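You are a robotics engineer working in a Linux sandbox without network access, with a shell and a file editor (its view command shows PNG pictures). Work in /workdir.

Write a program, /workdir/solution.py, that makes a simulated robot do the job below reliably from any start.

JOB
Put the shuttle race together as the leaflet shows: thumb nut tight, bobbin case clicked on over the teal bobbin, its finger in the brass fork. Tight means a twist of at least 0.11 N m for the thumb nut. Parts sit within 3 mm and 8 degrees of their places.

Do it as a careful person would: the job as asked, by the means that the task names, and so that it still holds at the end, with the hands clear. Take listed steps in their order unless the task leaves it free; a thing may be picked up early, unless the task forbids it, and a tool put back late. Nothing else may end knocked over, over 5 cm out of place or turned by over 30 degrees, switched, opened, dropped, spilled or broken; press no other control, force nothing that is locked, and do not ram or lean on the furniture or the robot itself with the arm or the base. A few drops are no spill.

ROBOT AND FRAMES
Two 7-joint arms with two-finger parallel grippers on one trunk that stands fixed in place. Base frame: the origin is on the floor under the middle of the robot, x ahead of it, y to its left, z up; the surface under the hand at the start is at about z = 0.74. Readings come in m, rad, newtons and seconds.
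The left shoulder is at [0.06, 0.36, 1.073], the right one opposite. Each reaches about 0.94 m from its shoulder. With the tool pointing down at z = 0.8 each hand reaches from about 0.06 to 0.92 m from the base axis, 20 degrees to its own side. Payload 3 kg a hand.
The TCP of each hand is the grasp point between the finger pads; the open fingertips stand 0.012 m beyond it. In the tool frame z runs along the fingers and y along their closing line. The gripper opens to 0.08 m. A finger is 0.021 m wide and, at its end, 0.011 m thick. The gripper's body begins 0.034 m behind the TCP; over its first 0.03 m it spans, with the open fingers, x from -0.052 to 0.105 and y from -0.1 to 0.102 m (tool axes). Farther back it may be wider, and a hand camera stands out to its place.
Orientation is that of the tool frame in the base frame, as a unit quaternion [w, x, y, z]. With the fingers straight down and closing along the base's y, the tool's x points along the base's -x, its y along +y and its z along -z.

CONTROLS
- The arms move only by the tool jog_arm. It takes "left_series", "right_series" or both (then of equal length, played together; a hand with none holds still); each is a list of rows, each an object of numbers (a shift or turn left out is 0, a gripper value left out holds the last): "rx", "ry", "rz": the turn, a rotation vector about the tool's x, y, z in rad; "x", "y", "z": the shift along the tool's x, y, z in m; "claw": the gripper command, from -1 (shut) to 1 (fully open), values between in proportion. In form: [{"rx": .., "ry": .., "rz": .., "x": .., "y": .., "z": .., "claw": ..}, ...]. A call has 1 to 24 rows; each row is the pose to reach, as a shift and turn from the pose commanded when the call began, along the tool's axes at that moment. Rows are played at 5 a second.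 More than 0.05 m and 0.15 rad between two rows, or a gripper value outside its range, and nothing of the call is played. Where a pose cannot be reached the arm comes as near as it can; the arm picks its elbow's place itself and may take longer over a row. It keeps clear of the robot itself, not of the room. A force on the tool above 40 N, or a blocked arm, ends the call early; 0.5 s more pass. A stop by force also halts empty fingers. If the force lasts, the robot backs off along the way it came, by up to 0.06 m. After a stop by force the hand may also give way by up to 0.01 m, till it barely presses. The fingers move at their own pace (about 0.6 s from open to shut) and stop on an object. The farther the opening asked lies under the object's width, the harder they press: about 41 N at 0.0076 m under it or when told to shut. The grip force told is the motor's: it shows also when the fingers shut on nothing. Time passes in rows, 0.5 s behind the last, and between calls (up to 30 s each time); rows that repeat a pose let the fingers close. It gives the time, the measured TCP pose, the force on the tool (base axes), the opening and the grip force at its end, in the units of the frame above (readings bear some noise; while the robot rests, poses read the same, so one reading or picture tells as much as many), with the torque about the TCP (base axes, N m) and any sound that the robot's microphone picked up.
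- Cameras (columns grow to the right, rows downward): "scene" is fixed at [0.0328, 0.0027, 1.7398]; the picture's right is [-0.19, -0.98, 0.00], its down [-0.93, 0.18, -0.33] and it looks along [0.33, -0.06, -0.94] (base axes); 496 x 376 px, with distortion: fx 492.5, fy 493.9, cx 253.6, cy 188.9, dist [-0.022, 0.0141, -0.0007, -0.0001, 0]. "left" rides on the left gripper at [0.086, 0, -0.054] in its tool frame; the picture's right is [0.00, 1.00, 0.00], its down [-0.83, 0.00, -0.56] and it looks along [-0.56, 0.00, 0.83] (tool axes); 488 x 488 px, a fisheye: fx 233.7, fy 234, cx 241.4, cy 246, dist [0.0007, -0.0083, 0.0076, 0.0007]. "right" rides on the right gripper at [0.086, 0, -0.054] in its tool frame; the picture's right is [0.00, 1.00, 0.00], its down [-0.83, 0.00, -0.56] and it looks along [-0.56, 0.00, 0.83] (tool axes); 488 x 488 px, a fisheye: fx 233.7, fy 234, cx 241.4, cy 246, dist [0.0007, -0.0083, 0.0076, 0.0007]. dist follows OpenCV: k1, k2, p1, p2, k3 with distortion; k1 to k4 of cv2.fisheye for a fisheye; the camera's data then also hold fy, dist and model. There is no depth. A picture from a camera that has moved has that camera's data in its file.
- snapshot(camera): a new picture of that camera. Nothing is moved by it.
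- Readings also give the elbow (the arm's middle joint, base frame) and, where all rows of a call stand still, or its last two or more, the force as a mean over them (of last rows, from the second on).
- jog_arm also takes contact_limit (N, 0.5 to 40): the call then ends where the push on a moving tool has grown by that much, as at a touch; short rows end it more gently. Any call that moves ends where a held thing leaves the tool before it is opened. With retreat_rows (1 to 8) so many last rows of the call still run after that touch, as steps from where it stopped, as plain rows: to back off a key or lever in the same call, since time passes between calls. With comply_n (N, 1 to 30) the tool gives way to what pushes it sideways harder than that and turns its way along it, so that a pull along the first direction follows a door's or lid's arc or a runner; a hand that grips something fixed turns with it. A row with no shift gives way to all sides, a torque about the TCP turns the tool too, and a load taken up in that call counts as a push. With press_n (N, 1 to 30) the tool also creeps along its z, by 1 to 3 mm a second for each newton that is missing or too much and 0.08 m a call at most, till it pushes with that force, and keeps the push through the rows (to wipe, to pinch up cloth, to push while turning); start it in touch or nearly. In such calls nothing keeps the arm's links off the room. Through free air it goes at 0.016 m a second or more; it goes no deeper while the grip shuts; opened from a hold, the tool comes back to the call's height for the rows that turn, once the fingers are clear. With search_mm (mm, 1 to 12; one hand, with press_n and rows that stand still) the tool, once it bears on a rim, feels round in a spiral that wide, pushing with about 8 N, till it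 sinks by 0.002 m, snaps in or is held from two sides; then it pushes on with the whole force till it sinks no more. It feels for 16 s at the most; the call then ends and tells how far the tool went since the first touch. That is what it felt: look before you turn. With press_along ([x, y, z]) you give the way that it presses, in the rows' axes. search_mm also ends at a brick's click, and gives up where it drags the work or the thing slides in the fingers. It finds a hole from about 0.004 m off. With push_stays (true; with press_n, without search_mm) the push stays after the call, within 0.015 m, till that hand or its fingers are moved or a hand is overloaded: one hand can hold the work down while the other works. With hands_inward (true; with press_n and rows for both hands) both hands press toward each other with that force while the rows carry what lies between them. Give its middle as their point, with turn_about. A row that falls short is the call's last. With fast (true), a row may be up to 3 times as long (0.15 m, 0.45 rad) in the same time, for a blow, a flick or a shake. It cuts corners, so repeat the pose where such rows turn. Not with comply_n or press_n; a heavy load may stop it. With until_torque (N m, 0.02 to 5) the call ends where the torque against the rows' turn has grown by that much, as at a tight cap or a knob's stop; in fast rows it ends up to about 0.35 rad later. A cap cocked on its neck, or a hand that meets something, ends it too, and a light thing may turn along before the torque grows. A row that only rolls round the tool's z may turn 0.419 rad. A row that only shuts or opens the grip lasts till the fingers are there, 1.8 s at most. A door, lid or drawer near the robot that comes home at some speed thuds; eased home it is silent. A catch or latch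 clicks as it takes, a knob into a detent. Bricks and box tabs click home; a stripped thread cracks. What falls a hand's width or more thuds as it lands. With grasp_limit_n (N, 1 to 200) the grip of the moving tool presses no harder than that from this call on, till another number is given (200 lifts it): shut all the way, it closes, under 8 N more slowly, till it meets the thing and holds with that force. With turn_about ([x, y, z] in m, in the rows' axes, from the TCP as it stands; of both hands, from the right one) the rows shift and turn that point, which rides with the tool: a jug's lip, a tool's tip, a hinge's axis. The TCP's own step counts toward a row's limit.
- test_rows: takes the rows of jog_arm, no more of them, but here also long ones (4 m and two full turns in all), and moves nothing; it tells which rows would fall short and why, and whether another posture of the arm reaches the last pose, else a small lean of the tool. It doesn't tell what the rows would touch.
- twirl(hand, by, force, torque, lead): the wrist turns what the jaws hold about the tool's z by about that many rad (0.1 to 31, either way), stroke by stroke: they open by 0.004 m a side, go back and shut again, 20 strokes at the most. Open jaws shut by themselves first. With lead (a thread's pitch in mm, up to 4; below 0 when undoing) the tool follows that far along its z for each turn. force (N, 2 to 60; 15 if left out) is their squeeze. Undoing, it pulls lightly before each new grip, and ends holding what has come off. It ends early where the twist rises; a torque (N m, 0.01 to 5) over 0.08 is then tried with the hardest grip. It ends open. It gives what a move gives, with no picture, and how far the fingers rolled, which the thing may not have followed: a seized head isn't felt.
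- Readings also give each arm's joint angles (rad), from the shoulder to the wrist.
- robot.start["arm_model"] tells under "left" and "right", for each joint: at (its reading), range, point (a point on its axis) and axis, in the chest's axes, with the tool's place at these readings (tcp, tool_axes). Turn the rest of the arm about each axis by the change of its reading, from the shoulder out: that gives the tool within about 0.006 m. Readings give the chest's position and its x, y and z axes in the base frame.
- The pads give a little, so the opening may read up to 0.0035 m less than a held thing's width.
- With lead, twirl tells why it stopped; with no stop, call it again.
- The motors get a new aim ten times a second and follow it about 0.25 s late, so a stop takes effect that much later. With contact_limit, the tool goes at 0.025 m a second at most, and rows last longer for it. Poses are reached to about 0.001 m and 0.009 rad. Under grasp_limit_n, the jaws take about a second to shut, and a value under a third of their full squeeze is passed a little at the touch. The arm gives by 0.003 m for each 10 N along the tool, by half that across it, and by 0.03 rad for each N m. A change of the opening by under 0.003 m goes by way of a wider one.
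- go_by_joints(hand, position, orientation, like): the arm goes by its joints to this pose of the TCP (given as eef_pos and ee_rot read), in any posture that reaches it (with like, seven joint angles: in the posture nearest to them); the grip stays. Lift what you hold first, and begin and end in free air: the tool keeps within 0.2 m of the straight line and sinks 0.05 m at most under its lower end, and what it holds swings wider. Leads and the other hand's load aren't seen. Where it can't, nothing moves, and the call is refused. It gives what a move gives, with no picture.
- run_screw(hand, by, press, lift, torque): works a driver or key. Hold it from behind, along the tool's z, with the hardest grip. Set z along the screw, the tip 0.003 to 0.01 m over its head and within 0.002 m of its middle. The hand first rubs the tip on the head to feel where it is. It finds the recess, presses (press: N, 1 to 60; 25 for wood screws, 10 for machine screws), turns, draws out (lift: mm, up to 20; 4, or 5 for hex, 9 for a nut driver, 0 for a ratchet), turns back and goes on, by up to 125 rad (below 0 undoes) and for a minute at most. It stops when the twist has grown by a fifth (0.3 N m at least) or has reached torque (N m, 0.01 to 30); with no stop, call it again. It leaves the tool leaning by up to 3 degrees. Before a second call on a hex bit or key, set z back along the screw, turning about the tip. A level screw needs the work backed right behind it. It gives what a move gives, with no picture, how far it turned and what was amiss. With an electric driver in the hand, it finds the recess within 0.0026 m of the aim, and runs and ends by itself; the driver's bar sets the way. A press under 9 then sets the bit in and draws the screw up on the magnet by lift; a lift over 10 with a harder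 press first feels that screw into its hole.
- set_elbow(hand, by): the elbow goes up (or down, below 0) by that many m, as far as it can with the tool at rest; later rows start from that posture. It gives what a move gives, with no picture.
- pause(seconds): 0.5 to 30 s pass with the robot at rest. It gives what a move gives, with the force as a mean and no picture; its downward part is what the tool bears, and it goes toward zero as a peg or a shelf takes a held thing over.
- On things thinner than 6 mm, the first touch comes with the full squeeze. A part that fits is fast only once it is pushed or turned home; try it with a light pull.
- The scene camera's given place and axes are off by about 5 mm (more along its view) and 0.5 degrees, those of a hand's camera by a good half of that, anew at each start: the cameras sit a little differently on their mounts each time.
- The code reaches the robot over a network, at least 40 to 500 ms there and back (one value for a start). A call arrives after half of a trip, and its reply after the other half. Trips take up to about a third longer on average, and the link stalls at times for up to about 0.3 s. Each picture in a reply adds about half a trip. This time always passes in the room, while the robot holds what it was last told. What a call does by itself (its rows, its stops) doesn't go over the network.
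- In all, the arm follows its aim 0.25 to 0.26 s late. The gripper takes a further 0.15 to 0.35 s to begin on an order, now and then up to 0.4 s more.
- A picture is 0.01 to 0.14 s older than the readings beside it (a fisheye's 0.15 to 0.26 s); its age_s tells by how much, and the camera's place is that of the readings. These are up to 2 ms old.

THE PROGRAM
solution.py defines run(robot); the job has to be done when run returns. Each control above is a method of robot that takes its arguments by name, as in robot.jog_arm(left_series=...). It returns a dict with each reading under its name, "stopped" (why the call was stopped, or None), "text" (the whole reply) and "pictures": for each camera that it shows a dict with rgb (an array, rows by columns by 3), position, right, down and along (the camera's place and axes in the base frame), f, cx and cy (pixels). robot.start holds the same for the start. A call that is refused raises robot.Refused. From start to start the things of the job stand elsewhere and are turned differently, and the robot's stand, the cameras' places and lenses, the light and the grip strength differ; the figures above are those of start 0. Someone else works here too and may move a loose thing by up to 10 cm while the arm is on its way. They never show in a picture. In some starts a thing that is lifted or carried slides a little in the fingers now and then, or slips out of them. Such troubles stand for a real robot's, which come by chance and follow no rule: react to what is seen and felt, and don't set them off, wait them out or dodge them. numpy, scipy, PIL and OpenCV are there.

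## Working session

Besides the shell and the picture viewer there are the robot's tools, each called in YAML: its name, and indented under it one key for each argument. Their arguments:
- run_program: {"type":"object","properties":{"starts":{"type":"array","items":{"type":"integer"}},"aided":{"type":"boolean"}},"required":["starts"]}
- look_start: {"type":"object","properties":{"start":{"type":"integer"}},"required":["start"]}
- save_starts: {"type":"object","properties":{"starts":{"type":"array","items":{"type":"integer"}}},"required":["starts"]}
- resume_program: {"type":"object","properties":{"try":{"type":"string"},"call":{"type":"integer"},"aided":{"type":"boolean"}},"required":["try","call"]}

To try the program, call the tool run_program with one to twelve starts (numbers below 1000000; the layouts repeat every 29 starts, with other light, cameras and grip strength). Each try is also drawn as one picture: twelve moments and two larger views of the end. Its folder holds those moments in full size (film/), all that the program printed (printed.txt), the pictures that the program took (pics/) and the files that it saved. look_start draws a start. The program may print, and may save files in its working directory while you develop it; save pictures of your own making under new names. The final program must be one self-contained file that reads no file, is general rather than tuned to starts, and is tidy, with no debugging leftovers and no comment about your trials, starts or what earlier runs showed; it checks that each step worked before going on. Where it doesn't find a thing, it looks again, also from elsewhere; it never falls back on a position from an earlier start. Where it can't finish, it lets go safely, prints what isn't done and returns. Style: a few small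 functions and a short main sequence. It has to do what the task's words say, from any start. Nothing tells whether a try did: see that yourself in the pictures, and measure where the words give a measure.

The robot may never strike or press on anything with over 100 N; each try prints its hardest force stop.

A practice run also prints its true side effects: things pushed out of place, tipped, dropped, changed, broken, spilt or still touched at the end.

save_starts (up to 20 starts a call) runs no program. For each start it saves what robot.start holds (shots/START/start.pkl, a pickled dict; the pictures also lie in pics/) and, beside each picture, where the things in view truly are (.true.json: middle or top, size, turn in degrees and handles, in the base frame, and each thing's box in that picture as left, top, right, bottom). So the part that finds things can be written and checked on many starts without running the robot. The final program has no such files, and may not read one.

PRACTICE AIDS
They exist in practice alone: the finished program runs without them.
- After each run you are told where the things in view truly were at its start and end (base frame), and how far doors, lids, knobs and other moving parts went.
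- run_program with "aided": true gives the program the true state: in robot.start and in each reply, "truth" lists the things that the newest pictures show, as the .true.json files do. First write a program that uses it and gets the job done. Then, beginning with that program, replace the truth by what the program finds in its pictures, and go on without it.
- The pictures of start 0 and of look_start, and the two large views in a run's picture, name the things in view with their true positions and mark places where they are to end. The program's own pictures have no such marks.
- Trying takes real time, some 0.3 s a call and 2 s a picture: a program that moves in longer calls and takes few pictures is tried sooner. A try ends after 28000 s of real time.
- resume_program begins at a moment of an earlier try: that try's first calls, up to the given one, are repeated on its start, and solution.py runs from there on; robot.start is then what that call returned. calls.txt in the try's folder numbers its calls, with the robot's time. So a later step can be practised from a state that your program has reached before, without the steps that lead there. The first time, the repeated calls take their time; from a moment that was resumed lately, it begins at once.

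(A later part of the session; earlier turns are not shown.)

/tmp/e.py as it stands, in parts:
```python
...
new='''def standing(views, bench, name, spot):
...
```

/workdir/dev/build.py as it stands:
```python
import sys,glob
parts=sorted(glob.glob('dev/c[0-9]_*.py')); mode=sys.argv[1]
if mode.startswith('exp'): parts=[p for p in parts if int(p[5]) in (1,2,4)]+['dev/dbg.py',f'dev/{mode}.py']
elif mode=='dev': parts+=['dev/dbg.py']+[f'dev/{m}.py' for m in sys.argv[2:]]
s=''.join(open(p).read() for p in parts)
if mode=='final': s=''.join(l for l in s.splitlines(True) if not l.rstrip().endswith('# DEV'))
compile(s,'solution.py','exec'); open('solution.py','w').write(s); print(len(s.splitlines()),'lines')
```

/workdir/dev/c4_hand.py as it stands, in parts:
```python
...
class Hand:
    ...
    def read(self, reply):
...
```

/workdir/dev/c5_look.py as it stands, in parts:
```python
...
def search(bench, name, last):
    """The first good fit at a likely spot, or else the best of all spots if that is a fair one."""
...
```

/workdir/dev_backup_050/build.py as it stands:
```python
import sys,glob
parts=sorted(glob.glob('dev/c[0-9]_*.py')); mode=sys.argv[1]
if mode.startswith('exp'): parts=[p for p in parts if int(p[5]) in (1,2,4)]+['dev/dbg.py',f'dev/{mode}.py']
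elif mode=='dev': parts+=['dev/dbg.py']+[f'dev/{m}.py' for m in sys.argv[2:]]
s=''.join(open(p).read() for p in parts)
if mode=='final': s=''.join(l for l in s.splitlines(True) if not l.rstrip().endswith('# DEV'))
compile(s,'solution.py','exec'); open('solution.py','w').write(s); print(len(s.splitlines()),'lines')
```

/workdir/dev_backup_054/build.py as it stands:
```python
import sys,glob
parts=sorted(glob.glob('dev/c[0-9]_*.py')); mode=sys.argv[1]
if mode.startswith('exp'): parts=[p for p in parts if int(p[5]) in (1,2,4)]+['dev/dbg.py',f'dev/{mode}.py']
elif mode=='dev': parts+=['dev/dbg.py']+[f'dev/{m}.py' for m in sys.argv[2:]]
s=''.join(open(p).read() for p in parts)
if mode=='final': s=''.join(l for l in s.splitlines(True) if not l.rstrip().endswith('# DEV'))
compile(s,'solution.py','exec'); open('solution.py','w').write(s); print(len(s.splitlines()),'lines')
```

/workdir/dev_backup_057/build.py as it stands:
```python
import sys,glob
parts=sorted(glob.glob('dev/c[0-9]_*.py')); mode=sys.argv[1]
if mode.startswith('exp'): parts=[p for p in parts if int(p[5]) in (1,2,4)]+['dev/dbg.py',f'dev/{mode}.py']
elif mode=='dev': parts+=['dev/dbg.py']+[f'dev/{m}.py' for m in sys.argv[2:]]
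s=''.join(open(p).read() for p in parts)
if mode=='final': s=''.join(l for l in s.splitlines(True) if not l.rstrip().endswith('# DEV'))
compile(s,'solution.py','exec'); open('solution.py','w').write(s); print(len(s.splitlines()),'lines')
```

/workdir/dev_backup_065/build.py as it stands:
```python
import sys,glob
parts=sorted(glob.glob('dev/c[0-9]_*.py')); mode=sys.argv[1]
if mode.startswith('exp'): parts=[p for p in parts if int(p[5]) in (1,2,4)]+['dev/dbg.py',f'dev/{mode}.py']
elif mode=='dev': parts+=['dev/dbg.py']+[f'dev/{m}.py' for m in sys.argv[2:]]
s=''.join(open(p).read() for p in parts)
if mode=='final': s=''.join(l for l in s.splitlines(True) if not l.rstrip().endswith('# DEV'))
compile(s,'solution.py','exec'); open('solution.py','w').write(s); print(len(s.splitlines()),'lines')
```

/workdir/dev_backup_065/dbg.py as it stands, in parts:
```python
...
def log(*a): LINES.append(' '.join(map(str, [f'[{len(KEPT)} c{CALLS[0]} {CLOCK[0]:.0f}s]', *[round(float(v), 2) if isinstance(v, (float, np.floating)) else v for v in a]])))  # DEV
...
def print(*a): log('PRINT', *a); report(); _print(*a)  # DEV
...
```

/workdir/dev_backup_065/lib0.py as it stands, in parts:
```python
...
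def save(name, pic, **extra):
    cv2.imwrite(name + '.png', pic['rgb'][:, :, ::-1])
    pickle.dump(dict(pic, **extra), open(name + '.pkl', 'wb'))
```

```bash
cd /workdir; grep "mount\|insert .* \(ring\|case\|nut\)\|grip \(left\|right\)\|PRINT\|gripped" runs/074_start1058/log.txt | sed 's/array//; s/  */ /g' | cut -c1-150; grep "SHORT" runs/074_start1058/log.txt | grep -v "row 1$" | cut -c1-220 | head -8
```

```text
[12 c51 84s] mount [ 1.87 1.15 -0.12] [ 1.13 0.81 -0.27 -0.15 0.24 0.22] 0.64 [ 0.7 -0.1 0. 0.1 0. 0. ]
[16 c66 113s] mount [ 0.93 -0.14 1.8 ] [ 0.95 0.23 1.98 0.18 -0.02 0.01] 0.61 [ 0.7 -0.3 0. 0.3 0. 0. ]
[18 c75 145s] grip right hook [ 0.74 6.05 18.5 -7. ] 17.4 cost 0.99 0.7 roll 128.82 lean 0.0
[20 c85 164s] gripped hook short 0.31 width 16.9 17.4 8.1
[25 c108 210s] grip right bobbin [ 0. -0. 15. 110.] 20.2 cost 0.01 0.0 roll -2.18 lean 0.0
[27 c118 226s] gripped bobbin short -0.6 width 19.7 20.2 7.6
[32 c140 258s] grip right ring [ 0. 24.8 17.9 90. ] 13.8 cost 0.11 0.0 roll -22.34 lean 0.0
[34 c150 276s] gripped ring short -0.5 width 13.5 13.8 9.4
[35 c157 290s] insert right ring [0. 0.] above 8.8 base [ 0.52 -0.59 41.65 0.18] tips 46.8 ('true', ([ 0.8, -2.1, 41. , 0. ]), 1)
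[36 c163 297s] insert right ring [-0.07 0.07] above 8.5 base [-0.12 -0.37 41.35 0.13] tips 46.5 ('true', ([-0.1, -1. , 41. , 0. ]), 1)
[37 c169 304s] insert right ring [ 0.02 -0.2 ] above 8.0 base [-0.02 0.34 40.8 0.05] tips 46.0 ('true', ([-0.1, -1. , 40. , 0. ]), 1)
[38 c176 312s] insert right ring [0.18 0.24] above 9.7 base [-0.2 -0.25 42.45 -0.25] tips 47.7 ('true', ([-0.1, -1. , 42. , 0. ]), 1)
[39 c182 319s] insert right ring [-0.39 -0.07] above 9.7 base [ 0.14 -0.17 42.45 -0.29] tips 47.7 ('true', ([ 0.9, -1.1, 40. , 0. ]), 2)
[40 c188 326s] insert right ring [ 0.42 -0.27] above 9.1 base [ 0.71 0.17 41.85 0.25] tips 47.1 ('true', ([ 0.9, -1.1, 39. , 0. ]), 2)
[41 c194 333s] insert right ring [-0.16 0.58] above 8.2 base [ 0.25 0.33 40.95 0.18] tips 46.2 ('true', ([ 0., 0., 39., 0.]), 2)
[42 c200 340s] insert right ring [-0.32 -0.62] above 8.9 base [ 0.06 -0.13 41.61 -0.2 ] tips 46.9 ('true', ([-0.1, -1. , 39. , 0. ]), 2)
[43 c207 348s] insert right ring [0.75 0.27] above 8.4 base [-0.01 0.18 41.25 -0.19] tips 46.4 ('true', ([-0.1, -1. , 39. , 0. ]), 2)
[44 c213 356s] insert right ring [-0.83 0.34] above 5.3 base [-1.32 0.5 38.15 -0.14] tips 43.3 ('true', ([-1. , 0.1, 37. , 0. ]), 1)
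[44 c213 356s] PRINT Looking again: the ring does not go in.
[46 c226 382s] grip right ring [ 0. 24.8 17.9 90. ] 13.8 cost 0.03 0.0 roll 5.95 lean 0.0
[48 c235 398s] gripped ring short -1.1 width 13.8 13.8 9.6
[49 c243 418s] insert right ring [0. 0.] above -5.1 base [ 0.11 -0.02 28.1 0.08] tips 32.9 ('true', ([-0.1, -1. , 28. , 0. ]), 0)
[53 c260 443s] grip left nut [ -0. 0. 23.5 -50. ] 19.4 cost 9.23 0.0 roll 45.62 lean 0.0
[55 c273 469s] gripped nut short -0.6 width 19.0 19.4 7.8
[56 c282 502s] insert left nut [0. 0.] above 2.8 base [ 36.93 -0.94 41.3 -49.74] tips 52.3 ('true', ([37. , -1.2, 41. , 94. ]), 4)
[57 c288 510s] insert left nut [-0.07 0.07] above 2.77 base [ 36.85 -0.63 41.27 -49.78] tips 52.2 ('true', ([37. , -1.2, 41. , 94. ]), 1)
[58 c295 522s] insert left nut [ 0.02 -0.2 ] above 3.8 base [ 37.19 -0.48 42.3 160.07] tips 53.3 ('true', ([ 37. , -1.2, 42. , -56. ]), 4)
[59 c302 531s] insert left nut [0.18 0.24] above 0.21 base [ 37.34 -0.06 38.71 169.82] tips 49.7 ('true', ([ 37.2, 0.8, 39. , -45. ]), 0)
[66 c393 686s] grip right case [ -0. 0. 20. -54.] 24.6 cost 1.21 0.76 roll 42.75 lean 0.0
[68 c406 710s] gripped case short 1.3 width 23.8 24.6 7.9
[69 c413 736s] insert right case [0. 0.] above 6.6 base [-0.6 -2.23 35.38 0.17] tips 47.6 ('true', ([-0.9, -2.8, 35. , -1. ]), 1)
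[70 c420 746s] insert right case [-0.07 0.07] above 6.5 base [-0.6 -1.03 35.18 -0.1 ] tips 47.5 ('true', ([-1.7, -0.7, 33. , 0. ]), 9)
[71 c426 755s] insert right case [ 0.02 -0.2 ] above 5.5 base [ 0.29 -0.99 34.55 0.13] tips 46.5 ('true', ([-0.6, -0.8, 34. , 1. ]), 2)
[72 c433 765s] insert right case [0.18 0.24] above 7.4 base [ 0.8 -0.84 36.2 0.04] tips 48.4 ('true', ([-0.6, 0.2, 37. , 1. ]), 1)
[73 c439 774s] insert right case [-0.39 -0.07] above 1.4 base [-0.74 -0.68 30.34 0.05] tips 42.4 ('true', ([-1.6, -0.7, 30. , 1. ]), 1)
[74 c447 786s] insert right case [ 0.42 -0.27] above 4.3 base [ 1.26 -0.99 33.21 -0.05] tips 45.3 ('true', ([-0.5, 0.2, 32. , 2. ]), 9)
[75 c453 795s] insert right case [-0.16 0.58] above 6.6 base [ 0.42 0.1 35.2 -0.1 ] tips 47.6 ('true', ([-1.7, 1.4, 35. , 9. ]), 6)
[76 c459 803s] insert right case [-0.32 -0.62] above 6.7 base [-0.3 -1.77 35.24 0.01] tips 47.7 ('true', ([-1.8, -0.6, 35. , 9. ]), 6)
[77 c463 807s] PRINT Looking again: the case slid to the fingertips.
[79 c475 834s] grip right case [ -0. 0. 20. -54.] 24.6 cost 0.01 0.74 roll -1.04 lean 0.0
[81 c484 848s] gripped case short -0.2 width 23.9 24.6 8.5
[82 c491 866s] insert right case [0. 0.] above 3.8 base [ 0.56 -1.46 34.42 -0.23] tips 44.8 ('true', ([ 0.5, -0.8, 34. , 2. ]), 3)
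[83 c498 878s] insert right case [-0.07 0.07] above -3.8 base [-0.89 -0.35 26.72 -0.14] tips 37.2 ('true', ([-1.4, 0.3, 27. , 3. ]), 0)
[85 c509 893s] grip right case [-0. -0. 20. 54.] 24.6 cost 3.01 0.58 roll 39.12 lean 0.0
[87 c518 929s] gripped case short 0.01 width 25.6 24.6 9.8
[87 c520 932s] PRINT Looking again: the case did not come up.
[89 c529 942s] grip right case [ -0. 0. 23.5 -54. ] 24.6 cost 4.15 0.76 roll -62.73 lean 0.0
[91 c538 959s] gripped case short 1.03 width 24.0 24.6 8.0
[92 c545 969s] insert right case [0. 0.] above 8.0 base [ 0.55 -0.91 36.35 -0.14] tips 49.0 ('true', ([-0.6, 0.2, 32. , 1. ]), 10)
[93 c552 978s] insert right case [-0.07 0.07] above 9.5 base [-0.4 -0.47 37.89 -0.01] tips 50.5 ('true', ([-1.6, 0.3, 35. , 1. ]), 4)
[94 c559 990s] insert right case [ 0.02 -0.2 ] above -1.7 base [ 0.12 -1.36 26.83 -0.18] tips 39.3 ('true', ([-0.5, -0.8, 24. , 2. ]), 6)
[99 c582 1027s] PRINT The shuttle race is together.
```

```bash
cd /workdir; cat > dev/v3.py <<'E'
import glob,re,sys,numpy as np
rows=[]
for f in sorted(sum([glob.glob(f'runs/{p}_*/log.txt') for p in sys.argv[1:]],[])):
    L=open(f).read().splitlines()
    for side in ('left','right'):
        cur=None;F=[];ins=0;slid=0;drop=0;dw=[]
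        for l in L:
            m=re.search(r'\] grip (left|right)',l)
            if m: cur=m.group(1)
            if cur!=side: continue
            m=re.search(r'gripped (\w+) short \S+ width (\S+) (\S+) (\S+)',l)
            if m: F.append(float(m.group(4))); dw.append(float(m.group(2))-float(m.group(3)))
            ins+='] insert' in l; slid+='PRINT' in l and ('slid' in l or 'not go in' in l); drop+='PRINT' in l and ('left the tool' in l or 'slipped' in l)
        if F: rows.append((np.median(F),np.median(dw),len(F),ins,slid,drop,f[5:-8],side))
rows.sort()
for lo,hi in ((0,10),(10,13),(13,16),(16,19),(19,22),(22,25),(25,50)):
    r=np.array([x[:6] for x in rows if lo<=x[0]<hi])
    if len(r): print(lo,hi,'hands',len(r),'dw %.2f'%r[:,1].mean(),'grips',r[:,2].sum(),'ins/grip %.2f'%(r[:,3].sum()/r[:,2].sum()),'slid/grip %.2f'%(r[:,4].sum()/r[:,2].sum()),'drop/grip %.2f'%(r[:,5].sum()/r[:,2].sum()))
print([(round(x[0],1),x[6],x[7][0]) for x in rows[:8]])
E
python3 dev/v3.py 057 059 061 063 064 065 071 074; grep -n "gripped" dev/c6_steps.py | cut -c1-220
```

```text
0 10 hands 10 dw -0.54 grips 36.0 ins/grip 1.97 slid/grip 0.06 drop/grip 0.06
10 13 hands 22 dw -0.62 grips 98.0 ins/grip 1.42 slid/grip 0.01 drop/grip 0.07
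13 16 hands 28 dw -0.67 grips 118.0 ins/grip 1.18 slid/grip 0.01 drop/grip 0.16
16 19 hands 34 dw -0.75 grips 139.0 ins/grip 1.54 slid/grip 0.01 drop/grip 0.12
19 22 hands 11 dw -0.77 grips 50.0 ins/grip 1.62 slid/grip 0.02 drop/grip 0.12
22 25 hands 8 dw -0.80 grips 28.0 ins/grip 1.39 slid/grip 0.04 drop/grip 0.11
25 50 hands 5 dw -0.93 grips 16.0 ins/grip 1.81 slid/grip 0.00 drop/grip 0.06
[(np.float64(7.8), '074_start1058', 'l'), (np.float64(7.8), '057_start133', 'l'), (np.float64(7.8), '074_start1059', 'r'), (np.float64(8.3), '074_start1058', 'r'), (np.float64(8.4), '057_start133', 'r'), (np.float64(8.7), '065_start203', 'l'), (np.float64(8.9), '071_start212', 'l'), (np.float64(9.1), '074_start1059', 'l')]
77:    hand.hold = hand.gripped = inv(hand.at) @ T
82:    log('gripped', name, 'short', short, 'width', hand.width, width, CLOCK[1][hand.side + '_gripper_force'])  # DEV
164:    """The held part's pose in the hand as a picture shows it, where it may have slid or swung since it was gripped."""
165:    results = [(0.25, hand.gripped)]
167:        start = hand.at @ pose(0, 0, slid, *swing) @ hand.gripped
170:    support, seen = best(results); log('in hand', hand.part, support, numbers(seen @ inv(hand.gripped)), hand.width, err(hand.part, hand.at @ seen))  # DEV
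180:    hand.hold = pose(*change * (abs(change[2:]) > [1.8, 1, 2.5, 2.5]).any()) @ hand.gripped
181:    hand.alt = hand.gripped, seen, seen @ inv(hand.first_seen) @ hand.gripped  # DEV
```

```bash
cd /workdir; python3 dev/build.py final; awk 'length>120' solution.py | wc -l; grep -c "DEV\|truth\|pickle" solution.py; diff dev/final_v3.py solution.py | grep "^>" | cut -c1-130; cp solution.py dev/final_v4.py; python3 -c "import solution"; rm -rf __pycache__
```

```text
1288 lines
0
0
>         self.mount, self.part, self.hold, self.blocked = np.eye(4), None, None, False
>         self.sounds, self.misses = sounds, []
>         self.blocked |= 'blocked' in self.stopped
>         return norm((self.aim - self.home)[:3, 3]) < 20
>         """The nearest pose at this height at which the arm is not stretched and does not lean back."""
>         out, nearest = T[:2, 3] - self.shoulder, np.interp(T[2, 3] - TABLE, (110, 400), (305, 480))
>         return pose(*out * (np.clip(norm(out), nearest, 770) / norm(out) - 1)) @ T
>     def lift_elbow(self):
>         if self.swivel > 0.4:
>             self.call('set_elbow', hand=self.side, by=0.3)
>     def cross(self, goal, bench, opening=None):
>         """Up, across and down. A part is carried low and with a light touch."""
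> 
>     def park(self, bench):
>         """Rises over its own half of the table, and goes home from there by the joints. That unwinds the arm, and
>         keeps its elbow from swinging out sideways."""
>         if self.parked:
>             return
>         _, y, z = self.aim[:3, 3]
>         with suppress(Trouble):
>             self.lift_elbow()
>             self.cross(self.in_reach(pose(y=-y * (y * self.sign < 0), z=TABLE + 400 - z) @ self.aim), bench)
>         if self.at[2, 3] < TABLE + 300:
>             raise Trouble('the hand did not rise')
>         unwound = np.array(self.robot.start[self.side + '_joint angles']) * [0, 1, 0, 1, 0, 1, 0]
>         try:
>             self.call('go_by_joints', hand=self.side, position=list(self.home[:3, 3] / 1000), orientation=[0, 0, 1, 0],
>                       like=list(unwound))
>         except Trouble:
>             self.cross(self.home, bench)
>         self.aim, self.blocked = self.at, False
> 
>     def travel(self, goal, bench, opening=None):
>         """Goes to a pose anywhere over the table, with the other hand out of the way and this arm not wound up."""
>         for other in bench.hands:
>             if other is not self:
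>                 other.park(bench)
>         if (self.swivel > 1.3 or self.twist > 1.5 or self.blocked) and not self.part:
>             self.park(bench)
>         self.cross(goal, bench, opening)
>         self.lift_elbow()
>         hand.park(bench)
>         try:
>         except Trouble as trouble:
>             print(f'Looking again: {trouble}.')
>             hand.park(bench)
```

run_program:
  starts: [216,217,218,219,220,221,222,223,224,225,226,227]
  aided: false

```text
start 216: the program ran to its end; ended at 1047 s after 515 calls; force stops 0; side effects: none; picture: runs/075_start216/film.png
truly, at the start (base frame, m): shuttle race middle [0.574, 0.116, 0.761], turned -81.0 degrees; shuttle hook middle [0.352, -0.352, 0.749], turned 121.0 degrees; teal bobbin middle [0.549, -0.307, 0.752], turned -119.0 degrees; race ring middle [0.348, -0.075, 0.746], turned -8.0 degrees; thumb nut middle [0.611, -0.287, 0.748], turned 179.0 degrees; bobbin case middle [0.465, -0.26, 0.755], turned -131.0 degrees; green long-sleeved top middle [0.703, -0.453, 0.769]; shuttle parts tray middle [0.475, -0.21, 0.747], turned -90.0 degrees; leaflet middle [0.745, -0.078, 0.873], turned -90.0 degrees; yellow t-shirt middle [0.706, 0.35, 0.777]
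truly, at the end (base frame, m): shuttle race middle [0.574, 0.115, 0.761], turned -82.0 degrees; shuttle hook middle [0.577, 0.115, 0.771], turned -84.0 degrees; race ring middle [0.574, 0.116, 0.774], turned -82.0 degrees; thumb nut middle [0.579, 0.079, 0.781], turned -46.0 degrees; bobbin case middle [0.579, 0.116, 0.773], turned -82.0 degrees
Looking again: stopped in row 7 (right hand): the held thing left the tool; the commanded pose is now the measured one.
Looking again: stopped in row 24 (right hand): the held thing left the tool; the commanded pose is now the measured one.
The shuttle race is together.

start 217: the program ran to its end; ended at 724 s after 331 calls; force stops 0; side effects: none; picture: runs/075_start217/film.png
truly, at the start (base frame, m): shuttle race middle [0.375, 0.329, 0.761], turned 95.0 degrees; shuttle hook middle [0.412, -0.094, 0.755], turned -143.0 degrees; teal bobbin middle [0.309, 0.238, 0.746], turned 66.0 degrees; race ring middle [0.348, 0.197, 0.746], turned -4.0 degrees; thumb nut middle [0.507, -0.187, 0.748], turned 143.0 degrees; bobbin case middle [0.286, -0.047, 0.749], turned -164.0 degrees; leaflet middle [0.664, 0.124, 0.873], turned -83.0 degrees; shuttle parts tray middle [0.425, -0.06, 0.747], turned -90.0 degrees; yellow t-shirt middle [0.656, 0.499, 0.777]; green long-sleeved top middle [0.653, -0.303, 0.769]
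truly, at the end (base frame, m): shuttle race middle [0.374, 0.329, 0.761], turned 96.0 degrees; shuttle hook middle [0.37, 0.329, 0.771], turned 97.0 degrees; teal bobbin middle [0.374, 0.33, 0.77], turned 62.0 degrees; race ring middle [0.373, 0.329, 0.774], turned 96.0 degrees; thumb nut middle [0.37, 0.366, 0.781], turned 159.0 degrees; bobbin case middle [0.368, 0.329, 0.773], turned 97.0 degrees
The shuttle race is together.

start 218: the program ran to its end; ended at 803 s after 417 calls; force stops 0; side effects: none; picture: runs/075_start218/film.png
truly, at the start (base frame, m): shuttle race middle [0.531, 0.156, 0.761], turned 43.0 degrees; shuttle hook middle [0.505, -0.059, 0.755], turned 50.0 degrees; teal bobbin middle [0.717, -0.062, 0.746], turned -139.0 degrees; race ring middle [0.475, -0.179, 0.753], turned -84.0 degrees; thumb nut middle [0.651, 0.134, 0.748], turned -171.0 degrees; bobbin case middle [0.656, -0.186, 0.749], turned -46.0 degrees; shuttle parts tray middle [0.575, -0.06, 0.747], turned -90.0 degrees; green long-sleeved top middle [0.803, -0.303, 0.769]; yellow t-shirt middle [0.806, 0.5, 0.777]; leaflet middle [0.868, 0.161, 0.873], turned -86.0 degrees
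truly, at the end (base frame, m): shuttle race middle [0.531, 0.156, 0.761], turned 43.0 degrees; shuttle hook middle [0.528, 0.159, 0.771], turned 40.0 degrees; teal bobbin middle [0.53, 0.156, 0.77], turned -112.0 degrees; race ring middle [0.531, 0.155, 0.774], turned 43.0 degrees; thumb nut middle [0.558, 0.181, 0.781], turned 167.0 degrees; bobbin case middle [0.526, 0.16, 0.773], turned 43.0 degrees
Looking again: the bobbin is no longer there.
Looking again: stopped in row 10 (left hand): the held thing left the tool; the commanded pose is now the measured one.
The shuttle race is together.

start 219: the program ran to its end; ended at 682 s after 353 calls; force stops 0; side effects: none; picture: runs/075_start219/film.png
truly, at the start (base frame, m): shuttle race middle [0.444, 0.183, 0.761], turned 11.0 degrees; shuttle hook middle [0.376, -0.273, 0.749], turned 151.0 degrees; teal bobbin middle [0.488, 0.059, 0.746], turned 136.0 degrees; race ring middle [0.509, -0.203, 0.756], turned -64.0 degrees; thumb nut middle [0.611, -0.246, 0.748], turned -37.0 degrees; bobbin case middle [0.59, 0.222, 0.749], turned 110.0 degrees; yellow t-shirt middle [0.706, 0.449, 0.777]; leaflet middle [0.758, -0.009, 0.873], turned -88.0 degrees; shuttle parts tray middle [0.475, -0.11, 0.747], turned -90.0 degrees; green long-sleeved top middle [0.703, -0.353, 0.769]
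truly, at the end (base frame, m): shuttle race middle [0.444, 0.183, 0.761], turned 11.0 degrees; shuttle hook middle [0.443, 0.186, 0.771], turned 9.0 degrees; race ring middle [0.444, 0.183, 0.774], turned 11.0 degrees; thumb nut middle [0.48, 0.19, 0.781], turned -10.0 degrees; bobbin case middle [0.443, 0.188, 0.773], turned 11.0 degrees
Looking again: stopped in row 6 (left hand): the held thing left the tool; the commanded pose is now the measured one.
The shuttle race is together.

start 220: the program ran to its end; ended at 665 s after 349 calls; force stops 0; side effects: none; picture: runs/075_start220/film.png
truly, at the start (base frame, m): shuttle race middle [0.465, 0.223, 0.761], turned 105.0 degrees; shuttle hook middle [0.647, -0.133, 0.749], turned -108.0 degrees; teal bobbin middle [0.458, -0.059, 0.752], turned 116.0 degrees; race ring middle [0.5, 0.061, 0.746], turned -145.0 degrees; thumb nut middle [0.394, 0.07, 0.748], turned -12.0 degrees; bobbin case middle [0.547, -0.094, 0.755], turned -41.0 degrees; shuttle parts tray middle [0.525, -0.11, 0.747], turned -90.0 degrees; leaflet middle [0.802, 0.119, 0.873], turned -92.0 degrees; yellow t-shirt middle [0.756, 0.45, 0.777]; green long-sleeved top middle [0.753, -0.353, 0.769]
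truly, at the end (base frame, m): shuttle race middle [0.464, 0.222, 0.761], turned 106.0 degrees; shuttle hook middle [0.461, 0.222, 0.771], turned 104.0 degrees; race ring middle [0.464, 0.222, 0.774], turned 105.0 degrees; thumb nut middle [0.454, 0.258, 0.781], turned -7.0 degrees; bobbin case middle [0.459, 0.221, 0.773], turned 107.0 degrees
Looking again: stopped in row 6 (right hand): the held thing left the tool; the commanded pose is now the measured one.
The shuttle race is together.

start 221: the program ran to its end; ended at 705 s after 361 calls; force stops 0; side effects: none; picture: runs/075_start221/film.png
truly, at the start (base frame, m): shuttle race middle [0.412, 0.064, 0.761], turned -96.0 degrees; shuttle hook middle [0.591, -0.088, 0.749], turned 180.0 degrees; teal bobbin middle [0.398, -0.219, 0.746], turned -73.0 degrees; race ring middle [0.539, -0.385, 0.755], turned -110.0 degrees; thumb nut middle [0.631, -0.278, 0.748], turned -170.0 degrees; bobbin case middle [0.445, -0.072, 0.749], turned -11.0 degrees; shuttle parts tray middle [0.525, -0.26, 0.747], turned -90.0 degrees; yellow t-shirt middle [0.756, 0.3, 0.777]; green long-sleeved top middle [0.753, -0.503, 0.769]; leaflet middle [0.816, -0.12, 0.873], turned -84.0 degrees
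truly, at the end (base frame, m): shuttle race middle [0.412, 0.064, 0.761], turned -95.0 degrees; shuttle hook middle [0.415, 0.063, 0.771], turned -96.0 degrees; teal bobbin middle [0.412, 0.064, 0.77], turned -58.0 degrees; race ring middle [0.412, 0.064, 0.774], turned -95.0 degrees; thumb nut middle [0.408, 0.027, 0.781], turned 155.0 degrees; bobbin case middle [0.418, 0.063, 0.773], turned -94.0 degrees
Looking again: stopped in row 9 (right hand): the held thing left the tool; the commanded pose is now the measured one.
The shuttle race is together.

start 222: the program ran to its end; ended at 678 s after 349 calls; force stops 0; side effects: none; picture: runs/075_start222/film.png
truly, at the start (base frame, m): shuttle race middle [0.406, 0.115, 0.761], turned -95.0 degrees; shuttle hook middle [0.318, 0.058, 0.749], turned 52.0 degrees; teal bobbin middle [0.368, -0.363, 0.746], turned 31.0 degrees; race ring middle [0.264, -0.216, 0.746], turned 65.0 degrees; thumb nut middle [0.552, -0.149, 0.748], turned -68.0 degrees; bobbin case middle [0.364, -0.235, 0.755], turned 73.0 degrees; yellow t-shirt middle [0.656, 0.35, 0.777]; leaflet middle [0.716, -0.087, 0.873], turned -95.0 degrees; shuttle parts tray middle [0.4, -0.203, 0.747], turned -94.0 degrees; green long-sleeved top middle [0.653, -0.453, 0.769]
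truly, at the end (base frame, m): shuttle race middle [0.398, 0.056, 0.761], turned -95.0 degrees; shuttle hook middle [0.401, 0.055, 0.771], turned -95.0 degrees; race ring middle [0.398, 0.056, 0.774], turned -95.0 degrees; thumb nut middle [0.395, 0.019, 0.781], turned -89.0 degrees; bobbin case middle [0.404, 0.055, 0.773], turned -93.0 degrees
The shuttle race is together.

start 223: the program ran to its end; ended at 681 s after 346 calls; force stops 0; side effects: none; picture: runs/075_start223/film.png
truly, at the start (base frame, m): shuttle race middle [0.477, 0.111, 0.761], turned 99.0 degrees; shuttle hook middle [0.547, -0.144, 0.749], turned -12.0 degrees; teal bobbin middle [0.315, -0.093, 0.746], turned 18.0 degrees; race ring middle [0.455, -0.038, 0.76], turned 68.0 degrees; thumb nut middle [0.47, -0.178, 0.754], turned 87.0 degrees; bobbin case middle [0.3, -0.041, 0.749], turned -164.0 degrees; green long-sleeved top middle [0.653, -0.353, 0.769]; leaflet middle [0.707, 0.05, 0.873], turned -85.0 degrees; shuttle parts tray middle [0.432, -0.108, 0.747], turned -93.0 degrees; yellow t-shirt middle [0.656, 0.449, 0.777]
truly, at the end (base frame, m): shuttle race middle [0.477, 0.111, 0.761], turned 101.0 degrees; shuttle hook middle [0.474, 0.111, 0.771], turned 103.0 degrees; teal bobbin middle [0.477, 0.111, 0.77], turned 41.0 degrees; race ring middle [0.476, 0.111, 0.774], turned 100.0 degrees; thumb nut middle [0.47, 0.148, 0.781], turned 97.0 degrees; bobbin case middle [0.472, 0.11, 0.773], turned 102.0 degrees
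The shuttle race is together.

start 224: the program ran to its end; ended at 772 s after 383 calls; force stops 0; side effects: none; picture: runs/075_start224/film.png
truly, at the start (base frame, m): shuttle race middle [0.572, 0.211, 0.761], turned -148.0 degrees; shuttle hook middle [0.709, -0.095, 0.749], turned -34.0 degrees; teal bobbin middle [0.594, -0.255, 0.752], turned -96.0 degrees; race ring middle [0.528, -0.152, 0.752], turned -34.0 degrees; thumb nut middle [0.613, -0.032, 0.748], turned -136.0 degrees; bobbin case middle [0.511, -0.331, 0.749], turned 119.0 degrees; shuttle parts tray middle [0.575, -0.16, 0.747], turned -90.0 degrees; yellow t-shirt middle [0.806, 0.4, 0.777]; green long-sleeved top middle [0.803, -0.403, 0.769]; leaflet middle [0.873, -0.033, 0.873], turned -91.0 degrees
truly, at the end (base frame, m): shuttle race middle [0.572, 0.211, 0.761], turned -149.0 degrees; shuttle hook middle [0.574, 0.209, 0.771], turned -146.0 degrees; race ring middle [0.572, 0.211, 0.774], turned -149.0 degrees; thumb nut middle [0.54, 0.192, 0.781], turned -138.0 degrees; bobbin case middle [0.575, 0.206, 0.773], turned -149.0 degrees
The shuttle race is together.

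start 225: the program ran to its end; ended at 943 s after 453 calls; force stops 0; side effects: none; picture: runs/075_start225/film.png
truly, at the start (base frame, m): shuttle race middle [0.482, 0.139, 0.761], turned 85.0 degrees; shuttle hook middle [0.345, -0.084, 0.749], turned 95.0 degrees; teal bobbin middle [0.344, -0.183, 0.746], turned 138.0 degrees; race ring middle [0.359, 0.007, 0.746], turned 150.0 degrees; thumb nut middle [0.526, -0.122, 0.754], turned -47.0 degrees; bobbin case middle [0.488, -0.056, 0.755], turned -43.0 degrees; green long-sleeved top middle [0.703, -0.353, 0.769]; leaflet middle [0.716, 0.062, 0.873], turned -90.0 degrees; shuttle parts tray middle [0.486, -0.14, 0.747], turned -87.0 degrees; yellow t-shirt middle [0.706, 0.45, 0.777]
truly, at the end (base frame, m): shuttle race middle [0.482, 0.14, 0.761], turned 86.0 degrees; shuttle hook middle [0.478, 0.14, 0.771], turned 86.0 degrees; race ring middle [0.482, 0.14, 0.774], turned 85.0 degrees; thumb nut middle [0.484, 0.177, 0.781], turned -46.0 degrees; bobbin case middle [0.475, 0.141, 0.773], turned 85.0 degrees
The shuttle race is together.

start 226: the program ran to its end; ended at 624 s after 321 calls; force stops 0; side effects: none; picture: runs/075_start226/film.png
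truly, at the start (base frame, m): shuttle race middle [0.486, 0.189, 0.761], turned -21.0 degrees; shuttle hook middle [0.299, -0.08, 0.749], turned -156.0 degrees; teal bobbin middle [0.357, -0.178, 0.752], turned -179.0 degrees; race ring middle [0.462, -0.015, 0.759], turned 41.0 degrees; thumb nut middle [0.55, -0.183, 0.748], turned -45.0 degrees; bobbin case middle [0.291, 0.0, 0.749], turned -111.0 degrees; leaflet middle [0.721, 0.021, 0.873], turned -79.0 degrees; green long-sleeved top middle [0.653, -0.353, 0.769]; yellow t-shirt middle [0.656, 0.45, 0.777]; shuttle parts tray middle [0.425, -0.11, 0.747], turned -90.0 degrees
truly, at the end (base frame, m): shuttle race middle [0.485, 0.189, 0.761], turned -22.0 degrees; shuttle hook middle [0.487, 0.192, 0.771], turned -23.0 degrees; teal bobbin middle [0.485, 0.189, 0.77], turned -121.0 degrees; race ring middle [0.485, 0.189, 0.774], turned -22.0 degrees; thumb nut middle [0.52, 0.175, 0.781], turned -39.0 degrees; bobbin case middle [0.487, 0.195, 0.773], turned -20.0 degrees
The shuttle race is together.

start 227: the program ran to its end; ended at 681 s after 339 calls; force stops 0; side effects: none; picture: runs/075_start227/film.png
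truly, at the start (base frame, m): shuttle race middle [0.61, -0.026, 0.761], turned -54.0 degrees; shuttle hook middle [0.511, -0.164, 0.755], turned 11.0 degrees; teal bobbin middle [0.702, -0.108, 0.746], turned 162.0 degrees; race ring middle [0.415, -0.228, 0.746], turned 79.0 degrees; thumb nut middle [0.487, 0.073, 0.748], turned -27.0 degrees; bobbin case middle [0.718, -0.296, 0.749], turned -38.0 degrees; shuttle parts tray middle [0.541, -0.232, 0.747], turned -92.0 degrees; yellow t-shirt middle [0.806, 0.3, 0.777]; leaflet middle [0.863, -0.101, 0.873], turned -90.0 degrees
truly, at the end (base frame, m): shuttle race middle [0.61, -0.026, 0.761], turned -55.0 degrees; shuttle hook middle [0.612, -0.024, 0.771], turned -56.0 degrees; teal bobbin middle [0.61, -0.026, 0.77], turned 178.0 degrees; race ring middle [0.61, -0.026, 0.774], turned -55.0 degrees; thumb nut middle [0.631, -0.057, 0.781], turned -58.0 degrees; bobbin case middle [0.614, -0.022, 0.773], turned -54.0 degrees
The shuttle race is together.
```

View /workdir/runs/075_start222/film.png

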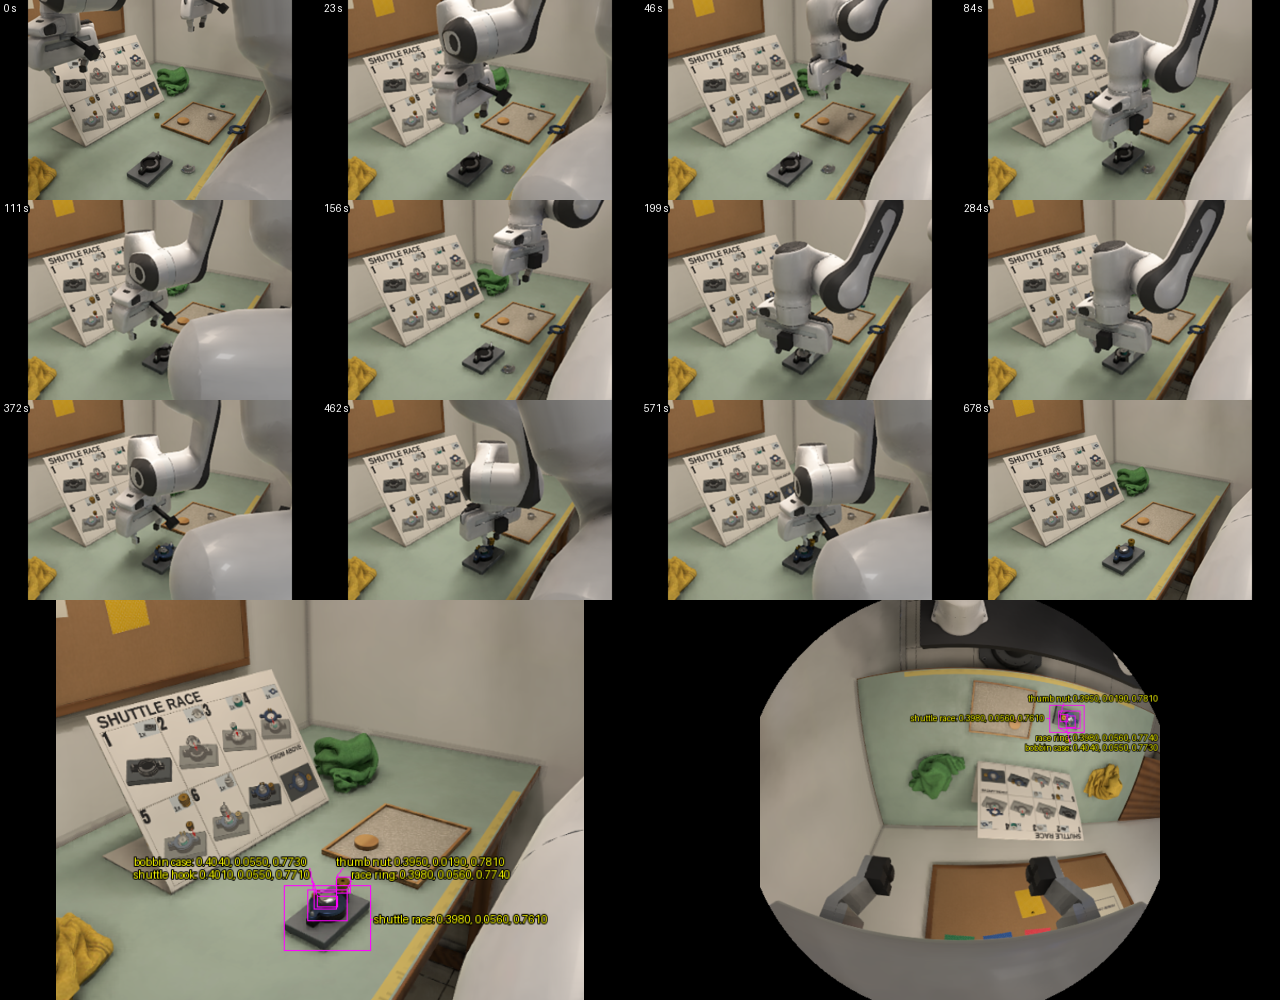

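```bash
cd /workdir; python3 - <<'E'
from PIL import Image, ImageDraw
import glob, json
W=Image.new('RGB',(6*260,2*260))
for i,d in enumerate(sorted(glob.glob('runs/075_*'))):
    f=sorted(p for p in glob.glob(d+'/pics/*.png') if 'scene' not in p and '/000_' not in p)[-2]
    im=Image.open(f).crop((241-65,110,241+65,240)).resize((260,260),Image.LANCZOS)
    ImageDraw.Draw(im).text((3,3),d[-3:],fill='red'); W.paste(im,(i%6*260,i//6*260))
W.save('view/ends075.png')
E
ls runs/075_start222/pics | tail -4; ls runs/075_start222/film
```

```text
384_left.json
384_left.png
389_left.json
389_left.png
00_0s.png
01_23s.png
02_46s.png
03_84s.png
04_111s.png
05_156s.png
06_199s.png
07_284s.png
08_372s.png
09_462s.png
10_571s.png
11_678s.png
```

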